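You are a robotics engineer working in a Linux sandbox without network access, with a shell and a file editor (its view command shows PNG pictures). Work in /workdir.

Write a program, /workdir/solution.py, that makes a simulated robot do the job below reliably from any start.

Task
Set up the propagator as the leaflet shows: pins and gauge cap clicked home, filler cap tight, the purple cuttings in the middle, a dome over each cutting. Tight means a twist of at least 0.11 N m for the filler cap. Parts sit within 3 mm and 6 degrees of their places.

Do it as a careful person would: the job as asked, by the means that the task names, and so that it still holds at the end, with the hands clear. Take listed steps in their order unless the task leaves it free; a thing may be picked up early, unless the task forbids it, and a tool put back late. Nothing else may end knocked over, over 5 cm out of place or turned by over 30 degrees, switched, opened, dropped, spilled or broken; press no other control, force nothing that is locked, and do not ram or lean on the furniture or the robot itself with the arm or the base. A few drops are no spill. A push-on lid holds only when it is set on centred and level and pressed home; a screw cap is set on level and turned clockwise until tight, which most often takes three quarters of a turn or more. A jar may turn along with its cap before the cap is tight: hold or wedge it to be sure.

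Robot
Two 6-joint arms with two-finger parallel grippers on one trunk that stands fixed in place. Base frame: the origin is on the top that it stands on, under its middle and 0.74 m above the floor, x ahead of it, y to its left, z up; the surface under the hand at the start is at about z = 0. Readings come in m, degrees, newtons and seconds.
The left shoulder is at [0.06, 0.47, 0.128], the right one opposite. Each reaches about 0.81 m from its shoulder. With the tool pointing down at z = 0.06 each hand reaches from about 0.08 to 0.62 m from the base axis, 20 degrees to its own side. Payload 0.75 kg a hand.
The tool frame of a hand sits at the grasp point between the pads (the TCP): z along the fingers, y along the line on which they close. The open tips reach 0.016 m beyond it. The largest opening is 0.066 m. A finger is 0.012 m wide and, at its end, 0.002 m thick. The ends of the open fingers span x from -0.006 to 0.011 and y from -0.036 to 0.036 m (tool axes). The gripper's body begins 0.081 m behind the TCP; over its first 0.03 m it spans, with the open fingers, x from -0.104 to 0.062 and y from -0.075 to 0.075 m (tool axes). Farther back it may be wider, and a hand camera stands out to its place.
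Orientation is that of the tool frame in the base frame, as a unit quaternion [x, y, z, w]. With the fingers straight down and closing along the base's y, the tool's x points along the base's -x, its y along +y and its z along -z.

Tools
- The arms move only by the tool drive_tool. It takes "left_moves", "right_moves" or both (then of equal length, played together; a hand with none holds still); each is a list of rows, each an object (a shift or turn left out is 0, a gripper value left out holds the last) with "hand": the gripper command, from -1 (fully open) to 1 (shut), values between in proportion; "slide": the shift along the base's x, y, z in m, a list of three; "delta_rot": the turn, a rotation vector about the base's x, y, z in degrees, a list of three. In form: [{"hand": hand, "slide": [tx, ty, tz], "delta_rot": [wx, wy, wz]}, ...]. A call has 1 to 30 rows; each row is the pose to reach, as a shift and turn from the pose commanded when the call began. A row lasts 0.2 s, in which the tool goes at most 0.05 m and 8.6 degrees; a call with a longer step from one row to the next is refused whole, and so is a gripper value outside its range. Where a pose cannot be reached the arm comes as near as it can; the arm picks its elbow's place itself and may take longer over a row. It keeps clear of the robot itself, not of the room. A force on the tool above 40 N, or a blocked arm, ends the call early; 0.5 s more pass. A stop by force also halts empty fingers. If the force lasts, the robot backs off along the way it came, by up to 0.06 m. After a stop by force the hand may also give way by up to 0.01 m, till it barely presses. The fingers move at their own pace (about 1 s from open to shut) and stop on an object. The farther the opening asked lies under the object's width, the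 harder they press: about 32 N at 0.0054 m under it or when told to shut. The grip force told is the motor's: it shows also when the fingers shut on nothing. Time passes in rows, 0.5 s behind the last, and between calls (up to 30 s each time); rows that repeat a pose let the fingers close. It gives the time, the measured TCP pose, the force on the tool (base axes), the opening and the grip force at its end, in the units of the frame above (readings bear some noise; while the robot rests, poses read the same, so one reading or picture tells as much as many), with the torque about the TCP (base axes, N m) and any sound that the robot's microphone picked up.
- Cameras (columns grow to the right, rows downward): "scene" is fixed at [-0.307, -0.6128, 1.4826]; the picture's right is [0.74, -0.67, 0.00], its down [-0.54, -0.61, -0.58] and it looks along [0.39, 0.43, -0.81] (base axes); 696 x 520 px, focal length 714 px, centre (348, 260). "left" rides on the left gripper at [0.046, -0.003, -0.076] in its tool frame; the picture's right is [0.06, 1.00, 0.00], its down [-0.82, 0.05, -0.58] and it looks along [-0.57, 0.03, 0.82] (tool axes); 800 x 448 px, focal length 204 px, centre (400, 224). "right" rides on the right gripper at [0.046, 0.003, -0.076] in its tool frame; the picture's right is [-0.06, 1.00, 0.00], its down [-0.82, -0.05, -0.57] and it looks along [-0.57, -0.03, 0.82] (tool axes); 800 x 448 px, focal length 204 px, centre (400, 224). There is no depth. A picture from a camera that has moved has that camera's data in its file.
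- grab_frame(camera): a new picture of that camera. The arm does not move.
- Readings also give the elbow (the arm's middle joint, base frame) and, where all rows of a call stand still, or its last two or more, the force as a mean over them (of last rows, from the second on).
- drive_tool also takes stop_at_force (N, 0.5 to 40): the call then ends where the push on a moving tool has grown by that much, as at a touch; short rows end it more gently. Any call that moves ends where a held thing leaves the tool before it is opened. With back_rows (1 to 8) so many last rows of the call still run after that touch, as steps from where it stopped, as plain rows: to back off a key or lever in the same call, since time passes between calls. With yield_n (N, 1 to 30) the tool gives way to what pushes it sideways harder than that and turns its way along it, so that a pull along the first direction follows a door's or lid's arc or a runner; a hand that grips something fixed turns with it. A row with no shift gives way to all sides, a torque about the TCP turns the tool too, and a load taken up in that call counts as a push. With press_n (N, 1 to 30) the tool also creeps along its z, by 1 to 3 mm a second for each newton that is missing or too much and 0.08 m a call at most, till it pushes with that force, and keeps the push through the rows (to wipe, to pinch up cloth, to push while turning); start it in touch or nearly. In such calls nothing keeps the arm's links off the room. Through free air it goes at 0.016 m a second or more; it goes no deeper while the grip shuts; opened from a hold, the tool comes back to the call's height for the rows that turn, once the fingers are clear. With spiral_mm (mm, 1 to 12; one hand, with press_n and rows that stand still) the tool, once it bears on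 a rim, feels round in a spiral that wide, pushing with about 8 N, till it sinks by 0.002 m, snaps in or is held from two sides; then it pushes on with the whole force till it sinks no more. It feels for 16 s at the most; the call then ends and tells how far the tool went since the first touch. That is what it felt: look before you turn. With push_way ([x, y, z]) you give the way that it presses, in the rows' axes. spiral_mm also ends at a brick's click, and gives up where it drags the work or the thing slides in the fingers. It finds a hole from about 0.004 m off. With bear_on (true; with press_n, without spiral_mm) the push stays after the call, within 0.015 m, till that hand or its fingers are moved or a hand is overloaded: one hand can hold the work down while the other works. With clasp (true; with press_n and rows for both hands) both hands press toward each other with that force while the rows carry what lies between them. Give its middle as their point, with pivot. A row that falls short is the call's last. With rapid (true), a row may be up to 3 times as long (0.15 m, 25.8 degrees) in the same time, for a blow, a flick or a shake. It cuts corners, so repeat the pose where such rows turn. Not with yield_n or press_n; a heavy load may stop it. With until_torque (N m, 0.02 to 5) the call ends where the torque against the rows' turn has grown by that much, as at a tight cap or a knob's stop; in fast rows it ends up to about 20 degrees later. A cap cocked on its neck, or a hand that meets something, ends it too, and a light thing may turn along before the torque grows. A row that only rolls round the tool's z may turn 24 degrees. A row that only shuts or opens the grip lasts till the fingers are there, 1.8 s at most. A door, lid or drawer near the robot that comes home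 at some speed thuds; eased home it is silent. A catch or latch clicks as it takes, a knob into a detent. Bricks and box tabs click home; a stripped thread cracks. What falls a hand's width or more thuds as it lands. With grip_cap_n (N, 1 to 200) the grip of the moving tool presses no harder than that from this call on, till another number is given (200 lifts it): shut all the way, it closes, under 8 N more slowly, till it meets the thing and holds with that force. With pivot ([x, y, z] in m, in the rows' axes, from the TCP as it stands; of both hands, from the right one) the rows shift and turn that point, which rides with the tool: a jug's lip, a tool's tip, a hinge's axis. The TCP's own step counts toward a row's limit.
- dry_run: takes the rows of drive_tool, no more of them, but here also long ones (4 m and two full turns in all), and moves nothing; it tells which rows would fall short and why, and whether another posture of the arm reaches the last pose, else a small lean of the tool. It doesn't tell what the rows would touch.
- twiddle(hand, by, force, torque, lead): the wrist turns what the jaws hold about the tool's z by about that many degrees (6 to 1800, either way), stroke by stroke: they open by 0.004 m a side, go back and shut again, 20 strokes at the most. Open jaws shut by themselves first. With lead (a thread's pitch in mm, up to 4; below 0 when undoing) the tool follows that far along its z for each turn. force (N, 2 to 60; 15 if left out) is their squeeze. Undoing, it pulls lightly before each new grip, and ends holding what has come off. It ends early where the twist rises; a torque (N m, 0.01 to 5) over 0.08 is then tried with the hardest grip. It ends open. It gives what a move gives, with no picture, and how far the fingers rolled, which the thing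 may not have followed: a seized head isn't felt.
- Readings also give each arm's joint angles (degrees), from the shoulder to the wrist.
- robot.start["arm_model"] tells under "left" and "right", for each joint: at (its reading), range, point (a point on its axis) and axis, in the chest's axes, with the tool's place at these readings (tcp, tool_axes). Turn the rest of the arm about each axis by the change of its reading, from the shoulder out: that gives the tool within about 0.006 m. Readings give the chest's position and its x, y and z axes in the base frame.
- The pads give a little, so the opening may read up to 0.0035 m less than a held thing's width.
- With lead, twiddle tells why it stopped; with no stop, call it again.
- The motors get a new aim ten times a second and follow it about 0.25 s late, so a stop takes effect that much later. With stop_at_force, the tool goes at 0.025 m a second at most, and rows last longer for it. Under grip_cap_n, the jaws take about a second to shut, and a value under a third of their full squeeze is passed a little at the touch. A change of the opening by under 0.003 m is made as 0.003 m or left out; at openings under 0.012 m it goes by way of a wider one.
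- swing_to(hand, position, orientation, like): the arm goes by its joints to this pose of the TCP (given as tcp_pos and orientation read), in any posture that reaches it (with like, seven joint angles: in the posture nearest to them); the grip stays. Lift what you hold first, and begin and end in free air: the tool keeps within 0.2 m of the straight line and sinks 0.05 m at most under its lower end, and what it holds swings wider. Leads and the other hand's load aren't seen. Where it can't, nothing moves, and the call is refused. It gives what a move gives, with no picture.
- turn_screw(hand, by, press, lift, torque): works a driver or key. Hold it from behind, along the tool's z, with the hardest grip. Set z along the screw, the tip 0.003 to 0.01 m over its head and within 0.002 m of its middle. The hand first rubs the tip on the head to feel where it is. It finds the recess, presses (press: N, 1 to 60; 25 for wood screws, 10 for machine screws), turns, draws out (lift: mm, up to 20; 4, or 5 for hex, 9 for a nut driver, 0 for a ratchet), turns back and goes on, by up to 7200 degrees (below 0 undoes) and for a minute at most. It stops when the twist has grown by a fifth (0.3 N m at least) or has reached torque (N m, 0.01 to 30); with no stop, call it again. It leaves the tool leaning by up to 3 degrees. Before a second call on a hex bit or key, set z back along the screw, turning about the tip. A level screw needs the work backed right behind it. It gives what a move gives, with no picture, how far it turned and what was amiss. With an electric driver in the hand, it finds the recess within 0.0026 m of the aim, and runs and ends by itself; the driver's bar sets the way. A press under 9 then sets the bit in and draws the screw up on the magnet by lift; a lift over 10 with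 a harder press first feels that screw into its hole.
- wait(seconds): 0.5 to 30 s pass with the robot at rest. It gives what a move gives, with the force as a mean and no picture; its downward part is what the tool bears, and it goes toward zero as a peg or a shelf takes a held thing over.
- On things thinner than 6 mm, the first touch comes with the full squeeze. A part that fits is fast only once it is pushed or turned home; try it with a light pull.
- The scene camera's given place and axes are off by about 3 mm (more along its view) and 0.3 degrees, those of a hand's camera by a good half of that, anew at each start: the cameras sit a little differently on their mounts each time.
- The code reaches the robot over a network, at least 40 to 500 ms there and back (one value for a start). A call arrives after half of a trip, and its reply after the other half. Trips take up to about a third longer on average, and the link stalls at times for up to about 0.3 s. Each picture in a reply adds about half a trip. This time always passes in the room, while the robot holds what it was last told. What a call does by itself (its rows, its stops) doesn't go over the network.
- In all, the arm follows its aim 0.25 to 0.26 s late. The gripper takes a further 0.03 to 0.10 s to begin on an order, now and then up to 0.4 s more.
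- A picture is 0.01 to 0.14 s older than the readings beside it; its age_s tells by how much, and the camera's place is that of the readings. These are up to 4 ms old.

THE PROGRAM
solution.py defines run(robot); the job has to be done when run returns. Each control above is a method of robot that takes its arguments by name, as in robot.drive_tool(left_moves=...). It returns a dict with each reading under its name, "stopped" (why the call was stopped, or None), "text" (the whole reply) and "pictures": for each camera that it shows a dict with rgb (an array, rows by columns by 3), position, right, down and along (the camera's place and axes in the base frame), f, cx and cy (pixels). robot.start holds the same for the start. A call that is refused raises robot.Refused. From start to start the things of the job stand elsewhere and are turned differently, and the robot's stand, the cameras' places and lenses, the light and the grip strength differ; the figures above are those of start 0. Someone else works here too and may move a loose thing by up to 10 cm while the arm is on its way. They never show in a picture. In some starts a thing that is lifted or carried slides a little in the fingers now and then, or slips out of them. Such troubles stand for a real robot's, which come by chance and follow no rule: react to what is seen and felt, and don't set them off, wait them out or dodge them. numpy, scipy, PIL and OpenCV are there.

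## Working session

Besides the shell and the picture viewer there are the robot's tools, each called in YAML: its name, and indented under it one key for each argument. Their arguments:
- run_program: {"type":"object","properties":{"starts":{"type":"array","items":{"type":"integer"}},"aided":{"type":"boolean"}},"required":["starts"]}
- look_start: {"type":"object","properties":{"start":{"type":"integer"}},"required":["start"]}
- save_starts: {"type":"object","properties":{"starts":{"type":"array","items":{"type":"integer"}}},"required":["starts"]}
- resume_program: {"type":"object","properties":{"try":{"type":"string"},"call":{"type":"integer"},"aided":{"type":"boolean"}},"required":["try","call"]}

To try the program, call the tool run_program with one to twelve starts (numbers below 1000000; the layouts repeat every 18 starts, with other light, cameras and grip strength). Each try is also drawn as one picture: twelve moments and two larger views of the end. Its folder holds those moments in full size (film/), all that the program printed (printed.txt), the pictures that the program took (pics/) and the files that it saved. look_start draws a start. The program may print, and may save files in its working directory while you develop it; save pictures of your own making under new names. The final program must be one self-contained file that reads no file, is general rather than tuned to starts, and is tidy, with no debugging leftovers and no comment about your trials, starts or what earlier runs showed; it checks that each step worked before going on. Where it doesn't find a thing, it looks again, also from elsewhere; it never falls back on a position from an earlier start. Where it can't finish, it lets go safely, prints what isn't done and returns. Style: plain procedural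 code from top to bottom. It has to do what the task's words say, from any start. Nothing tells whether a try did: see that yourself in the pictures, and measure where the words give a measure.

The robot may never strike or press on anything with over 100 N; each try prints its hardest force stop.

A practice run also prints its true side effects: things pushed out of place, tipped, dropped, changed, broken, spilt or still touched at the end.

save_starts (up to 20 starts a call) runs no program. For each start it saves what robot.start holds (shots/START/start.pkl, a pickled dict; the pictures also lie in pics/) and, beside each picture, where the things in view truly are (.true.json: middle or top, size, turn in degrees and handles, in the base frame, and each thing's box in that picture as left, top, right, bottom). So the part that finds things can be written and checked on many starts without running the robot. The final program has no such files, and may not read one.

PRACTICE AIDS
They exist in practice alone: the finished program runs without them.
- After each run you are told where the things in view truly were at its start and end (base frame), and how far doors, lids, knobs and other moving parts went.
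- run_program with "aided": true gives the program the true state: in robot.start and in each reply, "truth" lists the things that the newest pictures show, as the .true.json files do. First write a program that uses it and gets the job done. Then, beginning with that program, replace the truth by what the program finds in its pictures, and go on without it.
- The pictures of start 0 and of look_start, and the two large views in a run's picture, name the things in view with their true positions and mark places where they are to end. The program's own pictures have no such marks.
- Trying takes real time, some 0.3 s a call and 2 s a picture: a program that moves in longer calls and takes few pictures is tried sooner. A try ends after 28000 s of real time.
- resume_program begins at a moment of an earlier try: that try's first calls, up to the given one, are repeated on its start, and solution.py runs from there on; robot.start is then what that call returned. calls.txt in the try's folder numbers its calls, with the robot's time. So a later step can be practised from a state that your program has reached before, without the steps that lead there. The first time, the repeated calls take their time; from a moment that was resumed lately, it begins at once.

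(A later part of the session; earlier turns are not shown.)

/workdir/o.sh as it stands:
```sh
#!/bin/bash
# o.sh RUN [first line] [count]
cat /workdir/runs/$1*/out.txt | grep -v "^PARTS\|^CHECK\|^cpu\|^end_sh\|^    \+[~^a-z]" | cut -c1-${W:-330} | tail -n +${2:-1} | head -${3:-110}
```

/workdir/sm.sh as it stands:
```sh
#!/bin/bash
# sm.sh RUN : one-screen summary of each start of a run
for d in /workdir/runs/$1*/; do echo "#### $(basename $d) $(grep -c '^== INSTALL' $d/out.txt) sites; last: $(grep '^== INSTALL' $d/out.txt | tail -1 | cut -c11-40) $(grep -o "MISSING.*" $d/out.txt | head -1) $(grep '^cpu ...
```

run_program:
  starts: [1,2,3,4,5,8]

```text
start 1: the program ran to its end; ended at 730 s after 427 calls; force stops 1, the hardest at 41 N; side effects: none; picture: runs/026_start1/film.png
truly, at the start (base frame, m): propagator trough middle [0.339, 0.131, 0.03], turned -93.0 degrees; propagator deck middle [0.246, 0.14, 0.013], turned -91.0 degrees; wick pot middle [0.127, -0.136, 0.02], turned 147.0 degrees; green cutting middle [0.236, 0.37, 0.055], turned 94.0 degrees; plant dome middle [0.473, 0.286, 0.046], turned -129.0 degrees; wick pot middle [0.556, -0.113, 0.02], turned 27.0 degrees; purple cutting middle [0.17, 0.366, 0.055], turned 174.0 degrees; plant dome middle [0.427, 0.206, 0.046], turned 85.0 degrees; wick pot middle [0.26, -0.105, 0.02], turned -178.0 degrees; purple cutting middle [0.302, 0.375, 0.055], turned -106.0 degrees; plant dome middle [0.446, 0.069, 0.046], turned 24.0 degrees; wick pot middle [0.399, -0.141, 0.02], turned 96.0 degrees; green cutting middle [0.448, 0.355, 0.05], turned -76.0 degrees; plant dome middle [0.451, -0.034, 0.046], turned 76.0 degrees; gauge tube middle [0.184, 0.114, 0.036], turned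 111.0 degrees; gauge float middle [0.346, -0.211, 0.048], turned 89.0 degrees
truly, at the end (base frame, m): propagator trough middle [0.339, 0.131, 0.03], turned -93.0 degrees; propagator deck middle [0.339, 0.132, 0.065], turned -93.0 degrees; wick pot middle [0.127, -0.136, 0.02], turned 147.0 degrees; green cutting middle [0.236, 0.37, 0.055], turned 94.0 degrees; plant dome middle [0.473, 0.286, 0.046], turned -129.0 degrees; wick pot middle [0.556, -0.113, 0.02], turned 27.0 degrees; purple cutting middle [0.17, 0.366, 0.055], turned 174.0 degrees; plant dome middle [0.427, 0.206, 0.046], turned 85.0 degrees; wick pot middle [0.26, -0.105, 0.02], turned -178.0 degrees; purple cutting middle [0.302, 0.375, 0.055], turned -106.0 degrees; plant dome middle [0.446, 0.069, 0.046], turned 24.0 degrees; wick pot middle [0.399, -0.141, 0.02], turned 96.0 degrees; green cutting middle [0.448, 0.355, 0.05], turned -76.0 degrees; plant dome middle [0.451, -0.034, 0.046], turned 76.0 degrees; gauge tube middle [0.184, 0.114, 0.036], turned 111.0 degrees; gauge float middle [0.346, -0.211, 0.048], turned 89.0 degrees

start 2: the program ran to its end; ended at 2535 s after 1664 calls; force stops 0; side effects: none; picture: runs/026_start2/film.png
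truly, at the start (base frame, m): propagator trough middle [0.295, 0.138, 0.03], turned -89.0 degrees; propagator deck middle [0.193, 0.123, 0.013], turned -88.0 degrees; wick pot middle [0.081, 0.196, 0.02], turned -66.0 degrees; green cutting middle [0.249, 0.382, 0.055], turned 90.0 degrees; plant dome middle [0.4, 0.253, 0.046], turned 109.0 degrees; wick pot middle [0.38, -0.1, 0.02], turned 103.0 degrees; purple cutting middle [0.233, 0.495, 0.05], turned 146.0 degrees; plant dome middle [0.377, 0.181, 0.046], turned 90.0 degrees; wick pot middle [0.487, -0.242, 0.02], turned 117.0 degrees; purple cutting middle [0.315, 0.383, 0.055], turned -110.0 degrees; plant dome middle [0.443, 0.167, 0.046], turned -8.0 degrees; wick pot middle [0.416, 0.001, 0.02], turned -47.0 degrees; green cutting middle [0.451, 0.437, 0.05], turned -125.0 degrees; plant dome middle [0.397, 0.076, 0.046], turned -3.0 degrees; gauge tube middle [0.369, -0.268, 0.036], turned -88.0 degrees; gauge float middle [0.353, -0.182, 0.048], turned 90.0 degrees
truly, at the end (base frame, m): propagator trough middle [0.296, 0.138, 0.03], turned -89.0 degrees; propagator deck middle [0.297, 0.138, 0.065], turned -89.0 degrees; wick pot middle [0.296, 0.224, 0.062], turned -35.0 degrees; green cutting middle [0.297, 0.224, 0.096], turned 47.0 degrees; plant dome middle [0.404, 0.25, 0.046], turned 106.0 degrees; wick pot middle [0.297, 0.11, 0.062], turned 75.0 degrees; purple cutting middle [0.298, 0.11, 0.096], turned 59.0 degrees; plant dome middle [0.296, 0.224, 0.117], turned 92.0 degrees; wick pot middle [0.297, 0.052, 0.062], turned 27.0 degrees; purple cutting middle [0.296, 0.167, 0.096], turned -168.0 degrees; plant dome middle [0.297, 0.111, 0.117], turned -21.0 degrees; wick pot middle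 [0.296, 0.168, 0.062], turned 144.0 degrees; green cutting middle [0.298, 0.051, 0.096], turned 153.0 degrees; plant dome middle [0.296, 0.168, 0.117], turned -15.0 degrees; gauge tube middle [0.298, 0.004, 0.052], turned -35.0 degrees; gauge float middle [0.298, 0.004, 0.063], turned 105.0 degrees

start 3: the program ran to its end; ended at 529 s after 262 calls; force stops 0; side effects: none; picture: runs/026_start3/film.png
truly, at the start (base frame, m): propagator trough middle [0.329, 0.196, 0.03], turned -87.0 degrees; propagator deck middle [0.207, 0.195, 0.013], turned -92.0 degrees; wick pot middle [0.431, 0.107, 0.02], turned -37.0 degrees; green cutting middle [0.321, 0.443, 0.055], turned 87.0 degrees; plant dome middle [0.418, 0.329, 0.046], turned -70.0 degrees; wick pot middle [0.164, -0.04, 0.02], turned -133.0 degrees; purple cutting middle [0.183, 0.446, 0.05], turned 136.0 degrees; plant dome middle [0.447, 0.213, 0.046], turned -177.0 degrees; wick pot middle [0.457, -0.203, 0.02], turned 40.0 degrees; purple cutting middle [0.387, 0.44, 0.055], turned -113.0 degrees; plant dome middle [0.527, -0.117, 0.046], turned -99.0 degrees; wick pot middle [0.332, -0.051, 0.02], turned -32.0 degrees; green cutting middle [0.453, 0.437, 0.055], turned -33.0 degrees; plant dome middle [0.476, -0.018, 0.046], turned -96.0 degrees; gauge tube middle [0.379, -0.202, 0.036], turned 8.0 degrees; gauge float middle [0.403, -0.132, 0.048], turned 90.0 degrees
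truly, at the end (base frame, m): propagator trough middle [0.329, 0.196, 0.03], turned -87.0 degrees; propagator deck middle [0.33, 0.191, 0.07], turned -87.0 degrees; wick pot middle [0.431, 0.107, 0.02], turned -37.0 degrees; green cutting middle [0.321, 0.443, 0.055], turned 87.0 degrees; plant dome middle [0.418, 0.329, 0.046], turned -70.0 degrees; wick pot middle [0.164, -0.04, 0.02], turned -133.0 degrees; purple cutting middle [0.183, 0.446, 0.05], turned 136.0 degrees; plant dome middle [0.447, 0.213, 0.046], turned -177.0 degrees; wick pot middle [0.457, -0.203, 0.02], turned 40.0 degrees; purple cutting middle [0.387, 0.44, 0.055], turned -113.0 degrees; plant dome middle [0.527, -0.117, 0.046], turned -99.0 degrees; wick pot middle [0.332, -0.051, 0.02], turned -32.0 degrees; green cutting middle [0.453, 0.437, 0.055], turned -33.0 degrees; plant dome middle [0.476, -0.018, 0.046], turned -96.0 degrees; gauge tube middle [0.379, -0.202, 0.036], turned 8.0 degrees; gauge float middle [0.403, -0.132, 0.048], turned 90.0 degrees

start 4: the program ran to its end; ended at 2177 s after 1414 calls; force stops 0; side effects: none; picture: runs/026_start4/film.png
truly, at the start (base frame, m): propagator trough middle [0.347, 0.113, 0.03], turned -90.0 degrees; propagator deck middle [0.247, 0.132, 0.013], turned -93.0 degrees; wick pot middle [0.157, -0.111, 0.02], turned -46.0 degrees; green cutting middle [0.269, 0.418, 0.055], turned 87.0 degrees; plant dome middle [0.494, 0.287, 0.046], turned 95.0 degrees; wick pot middle [0.258, -0.103, 0.02], turned -73.0 degrees; purple cutting middle [0.204, 0.422, 0.055], turned 167.0 degrees; plant dome middle [0.493, 0.161, 0.046], turned 97.0 degrees; wick pot middle [0.507, -0.239, 0.02], turned 162.0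 degrees; purple cutting middle [0.335, 0.415, 0.055], turned -113.0 degrees; plant dome middle [0.484, 0.094, 0.046], turned -5.0 degrees; wick pot middle [0.447, -0.086, 0.02], turned -165.0 degrees; green cutting middle [0.401, 0.411, 0.055], turned -33.0 degrees; plant dome middle [0.427, 0.015, 0.046], turned 102.0 degrees; gauge tube middle [0.512, -0.003, 0.036], turned 83.0 degrees; gauge float middle [0.415, -0.177, 0.048], turned 88.0 degrees
truly, at the end (base frame, m): propagator trough middle [0.347, 0.113, 0.03], turned -90.0 degrees; propagator deck middle [0.357, 0.109, 0.07], turned -92.0 degrees; wick pot middle [0.157, -0.111, 0.02], turned -46.0 degrees; green cutting middle [0.269, 0.418, 0.055], turned 87.0 degrees; plant dome middle [0.494, 0.287, 0.046], turned 95.0 degrees; wick pot middle [0.258, -0.103, 0.02], turned -73.0 degrees; purple cutting middle [0.204, 0.422, 0.055], turned 167.0 degrees; plant dome middle [0.493, 0.161, 0.046], turned 97.0 degrees; wick pot middle [0.507, -0.239, 0.02], turned 162.0 degrees; purple cutting middle [0.335, 0.415, 0.055], turned -113.0 degrees; plant dome middle [0.484, 0.094, 0.046], turned -5.0 degrees; wick pot middle [0.447, -0.086, 0.02], turned -165.0 degrees; green cutting middle [0.401, 0.411, 0.055], turned -33.0 degrees; plant dome middle [0.427, 0.015, 0.046], turned 102.0 degrees; gauge tube middle [0.512, -0.003, 0.036], turned 83.0 degrees; gauge float middle [0.415, -0.177, 0.048], turned 88.0 degrees

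start 5: the program ran to its end; ended at 859 s after 493 calls; force stops 0; side effects: none; picture: runs/026_start5/film.png
truly, at the start (base frame, m): propagator trough middle [0.349, 0.14, 0.03], turned -93.0 degrees; propagator deck middle [0.232, 0.157, 0.013], turned 89.0 degrees; wick pot middle [0.336, -0.094, 0.02], turned -57.0 degrees; green cutting middle [0.31, 0.378, 0.055], turned 90.0 degrees; plant dome middle [0.482, 0.231, 0.046], turned 97.0 degrees; wick pot middle [0.481, -0.079, 0.02], turned -87.0 degrees; purple cutting middle [0.244, 0.378, 0.055], turned 170.0 degrees; plant dome middle [0.506, 0.464, 0.046], turned -35.0 degrees; wick pot middle [0.391, -0.261, 0.02], turned 160.0 degrees; purple cutting middle [0.376, 0.378, 0.055], turned -110.0 degrees; plant dome middle [0.471, 0.09, 0.046], turned -53.0 degrees; wick pot middle [0.474, -0.225, 0.02], turned -76.0 degrees; green cutting middle [0.442, 0.378, 0.055], turned -30.0 degrees; plant dome middle [0.464, 0.003, 0.046], turned 88.0 degrees; gauge tube middle [0.068, -0.049, 0.036], turned -168.0 degrees; gauge float middle [0.34, -0.184, 0.048], turned 88.0 degrees
truly, at the end (base frame, m): propagator trough middle [0.349, 0.14, 0.03], turned -93.0 degrees; propagator deck middle [0.35, 0.14, 0.07], turned -92.0 degrees; wick pot middle [0.336, -0.094, 0.02], turned -57.0 degrees; green cutting middle [0.31, 0.378, 0.055], turned 90.0 degrees; plant dome middle [0.482, 0.231, 0.046], turned 97.0 degrees; wick pot middle [0.481, -0.079, 0.02], turned -87.0 degrees; purple cutting middle [0.244, 0.378, 0.055], turned 170.0 degrees; plant dome middle [0.506, 0.464, 0.046], turned -35.0 degrees; wick pot middle [0.391, -0.261, 0.02], turned 160.0 degrees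; purple cutting middle [0.376, 0.378, 0.055], turned -110.0 degrees; plant dome middle [0.471, 0.09, 0.046], turned -53.0 degrees; wick pot middle [0.474, -0.225, 0.02], turned -76.0 degrees; green cutting middle [0.442, 0.378, 0.055], turned -30.0 degrees; plant dome middle [0.464, 0.003, 0.046], turned 88.0 degrees; gauge tube middle [0.068, -0.049, 0.036], turned -168.0 degrees; gauge float middle [0.34, -0.184, 0.048], turned 88.0 degrees

start 8: the program ran to its end; ended at 837 s after 481 calls; force stops 0; side effects: none; picture: runs/026_start8/film.png
truly, at the start (base frame, m): propagator trough middle [0.29, 0.099, 0.03], turned -85.0 degrees; propagator deck middle [0.188, 0.138, 0.013], turned -90.0 degrees; wick pot middle [0.082, 0.069, 0.02], turned 39.0 degrees; green cutting middle [0.254, 0.36, 0.055], turned 90.0 degrees; plant dome middle [0.473, 0.396, 0.046], turned 85.0 degrees; wick pot middle [0.063, -0.203, 0.02], turned 32.0 degrees; purple cutting middle [0.026, 0.318, 0.05], turned 174.0 degrees; plant dome middle [0.402, 0.262, 0.046], turned -27.0 degrees; wick pot middle [0.135, -0.105, 0.02], turned -23.0 degrees; purple cutting middle [0.262, 0.444, 0.015], turned 95.0 degrees; plant dome middle [0.426, 0.154, 0.046], turned -55.0 degrees; wick pot middle [0.43, -0.044, 0.02], turned -176.0 degrees; green cutting middle [0.386, 0.361, 0.055], turned -30.0 degrees; plant dome middle [0.433, 0.067, 0.046], turned 14.0 degrees; gauge tube middle [0.486, -0.12, 0.036], turned -8.0 degrees; gauge float middle [0.341, -0.179, 0.048], turned 102.0 degrees
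truly, at the end (base frame, m): propagator trough middle [0.29, 0.099, 0.03], turned -85.0 degrees; propagator deck middle [0.292, 0.09, 0.07], turned -85.0 degrees; wick pot middle [0.082, 0.069, 0.02], turned 39.0 degrees; green cutting middle [0.254, 0.36, 0.055], turned 90.0 degrees; plant dome middle [0.473, 0.396, 0.046], turned 85.0 degrees; wick pot middle [0.063, -0.203, 0.02], turned 32.0 degrees; purple cutting middle [0.026, 0.318, 0.05], turned 174.0 degrees; plant dome middle [0.402, 0.262, 0.046], turned -27.0 degrees; wick pot middle [0.135, -0.105, 0.02], turned -23.0 degrees; purple cutting middle [0.262, 0.444, 0.015], turned 95.0 degrees; plant dome middle [0.426, 0.154, 0.046], turned -55.0 degrees; wick pot middle [0.43, -0.044, 0.02], turned -176.0 degrees; green cutting middle [0.386, 0.361, 0.055], turned -30.0 degrees; plant dome middle [0.433, 0.067, 0.046], turned 14.0 degrees; gauge tube middle [0.486, -0.12, 0.036], turned -8.0 degrees; gauge float middle [0.341, -0.179, 0.048], turned 102.0 degrees
```

```bash
cd /workdir; ./sm.sh 026
```

```text
#### 026_start1 2 sites; last:  ('pin', -166, -6.2) MISSING [] cpu 112.23
   [197 drive_tool] stopped in row 2 (left hand): the force on the tool passed its limit at 41 N (the readings are from after the 
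!! 215 v48 the pin does not sit right; trying again
!! 235 v53 the pin does not sit right; trying again
!! 256 v58 the pin does not sit right; trying again
!! 277 v63 the pin does not sit right; trying again
!! 298 v68 the pin does not sit right; trying again
!! 319 v73 the pin does not sit right; trying again
!! 340 v78 the pin does not sit right; trying again
#### 026_start2 19 sites; last:  ('dome', 87, 18.6) MISSING [] cpu 208.18
!! 97 v28 the deck is not where it was; trying again
  BLOCKED 187 [5.9, -8.2, 0.7]
  BLOCKED 199 [0.3, 0.5, -2.3]
  BLOCKED 211 [-2.0, 2.1, -3.4]
  BLOCKED 223 [2.6, -3.2, -3.2]
!! 226 v55 the pin does not go in; trying again
  BLOCKED 361 [0.6, 1.6, -0.9]
  BLOCKED 373 [-1.8, -7.7, -2.1]
#### 026_start3 2 sites; last:  ('pin', -166, -6.2) MISSING [] cpu 86.43
!! 127 v35 there is no clear grasp on the pin; trying again
!! 139 v38 there is no clear grasp on the pin; trying again
!! 151 v41 there is no clear grasp on the pin; trying again
!! 163 v44 there is no clear grasp on the pin; trying again
!! 175 v47 there is no clear grasp on the pin; trying again
!! 187 v50 there is no clear grasp on the pin; trying again
!! 199 v53 there is no clear grasp on the pin; trying again
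!! 211 v56 there is no clear grasp on the pin; trying again
#### 026_start4 2 sites; last:  ('pin', -166, -6.2) MISSING [] cpu 188.61
!! 126 v35 the deck does not sit right; trying again
!! 176 v47 the deck does not sit right; trying again
!! 227 v59 the deck does not sit right; trying again
!! 278 v71 the deck does not sit right; trying again
!! 330 v83 the deck does not sit right; trying again
!! 381 v95 the deck does not sit right; trying again
!! 431 v107 the deck does not sit right; trying again
  BLOCKED 501 [1.4, -0.3, -0.2]
#### 026_start5 3 sites; last:  ('pin', 166, -6.2) MISSING [] cpu 103.99
!! 129 v35 the deck does not sit right; trying again
!! 179 v47 the deck does not sit right; trying again
!! 200 v52 the deck is not where it was; trying again
!! 322 v74 the trough has moved; trying again
!! 346 v79 the trough is not to be seen; trying again
!! 362 v83 the trough is not to be seen; trying again
!! 378 v87 the trough is not to be seen; trying again
!! 394 v91 the trough has moved; trying again
#### 026_start8 2 sites; last:  ('pin', -166, -6.2) MISSING ['gauge cap'] cpu 102.49
!! 178 v43 the trough has moved; trying again
  BLOCKED 275 [1.0, 0.0, -0.8]
  BLOCKED 287 [0.0, -0.7, -0.6]
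  BLOCKED 299 [1.1, -2.3, -2.0]
  BLOCKED 310 [-0.5, 1.2, -1.5]
!! 313 v71 the pin does not go in; trying again
!! 337 v76 there is no clear grasp on the pin; trying again
!! 353 v80 there is no clear grasp on the pin; trying again
```

```bash
cd /workdir && for s in 3 4 8 5; do echo "## $s"; grep PARTS runs/026_start$s/out.txt | tr ';' '\n' | grep "deck\|trough" | tr '\n' ' '; echo; W=150 ./o.sh 026_start$s 1 12; done; cd dev; export OPENBLAS_NUM_THREADS=1; python show.py 026_start3 2 640 31:trough 32:trough,deck 33:trough,deck 34:trough,deck
```

```text
## 3
 trough@[328 195  30] q0.87  deck@[208 198   6] q0.71 
== INSTALL ('deck', 0, 52)
PLAN 93 v28 deck@[208 198   6] left take yaw-1 tilt0 put yaw3 tilt0 
  v28 see deck [0.76, 0.59, 0.62]  [-1.2  1.1  0.1] [ 0. -0. -0.]
  shut 18.7 32.7
  lined 119 v33 [-0.57  0.47 12.72]
  lower 0.5 off [ 0.73 -0.21  1.7 ]
  MISFIT 127 v35 deck [1.53 0.18 0.99] 
== INSTALL ('pin', -166, -6.2)
!! 127 v35 there is no clear grasp on the pin; trying again
SEARCH 129 v36 pin {}
  after search ['pin@[ 744 -281    8] ax[ 0.2  -0.98  0.02]', 'pin@[ 77 161   0] ax[-0.15 -0.99 -0.04]'] []
!! 139 v38 there is no clear grasp on the pin; trying again
## 4
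 deck@[249 130   6] q0.84  trough@[347 110  30] q0.78 
== INSTALL ('deck', 0, 52)
PLAN 93 v28 deck@[249 130   6] left take yaw-3 tilt0 put yaw0 tilt0 
  v28 see deck [0.3, 0.51, 0.78]  [-3.   3.5  0.1] [ 0.  -0.  -0.1]
  shut 18.7 28.9
  lined 118 v33 [-0.73 -0.21 13.44]
  lower 0.5 off [0.74 1.16 3.09]
  v35 see deck [0.32, 0.82, 0.83, 0.83]  [ 2. -2.  3.] [-1.7 -8.7 -0.1]
!! 126 v35 the deck does not sit right; trying again
SEARCH 128 v36 deck {}
  after search ['deck@[348 107  68] ax[-0.15  0.02  0.99]'] []
PLAN 143 v40 deck@[348 107  68] ax[-0.15  0.02  0.99] left take yaw0 tilt8 put yaw0 tilt0 
  v40 see deck [0.84, 0.83, 0.84]  [-1.   1.4  0.1] [ 0.1 -0.  -0.1]
## 8
 deck@[189 141   5] q0.83  trough@[291 101  30] q0.63 
== INSTALL ('deck', 0, 52)
PLAN 93 v28 deck@[189 141   5] left take yaw0 tilt0 put yaw5 tilt0 
  v28 see deck [0.79, 0.64, 0.58]  [-0.9  1.2  0.1] [0. 0. 0.]
  shut 18.6 27.5
  v31 see trough [0.74, 0.74, 0.88]  [ 2.2 -6.5  0. ] [-0. -0.  0.]
  lined 119 v33 [-0.75 -0.21 13.7 ]
  lower 0.5 off [-0.51 -0.51  0.38]
  v35 see deck [0.66, 0.57, 0.56, 0.56]  [-0.8  0.  -1.5] [-1.   0.9  0.2]
  MISFIT 127 v35 deck [ 0.84 -1.47  1.31] 
== INSTALL ('pin', -166, -6.2)
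   [128 dry_run] left hand would fall short: row 18 (row 18: the arm would meet the robot's body; short by 0.015 m and 0.0 degrees; no clear posture r
PLAN 131 v36 pin@[87  0  7] ax[ 0.63  0.78 -0.03] right take yaw-128 tilt1 put yaw0 tilt0 via [ 0.208 -0.024  0.008]
## 5
 deck@[235 156   6] q0.80  trough@[350 135  30] q0.79 
== INSTALL ('deck', 0, 52)
PLAN 93 v28 deck@[235 156   6] left take yaw177 tilt0 put yaw-3 tilt0 
  v28 see deck [0.65, 0.78, 0.65]  [-1.5  1.   0. ] [-0. -0. -0.]
  shut 18.6 28.8
  v30 held deck [0.39, 0.81, 0.81, 0.81]  [-1.5 -0.   0.1] [-0.4  0.3 -0.2]
  lined 121 v33 [ 0.3  -0.37 12.82]
  lower 0.5 off [0.25 0.93 1.42]
  v35 see deck [0.78, 0.78, 0.5, 0.59]  [2.5 1.1 1.9] [ 0.5 -8.1 -0.2]
!! 129 v35 the deck does not sit right; trying again
SEARCH 131 v36 deck {}
  after search ['deck@[352 134  62] ax[-0.15  0.01  0.99]'] []
PLAN 146 v40 deck@[352 134  62] ax[-0.15  0.01  0.99] left take yaw-3 tilt8 put yaw-3 tilt0 
```

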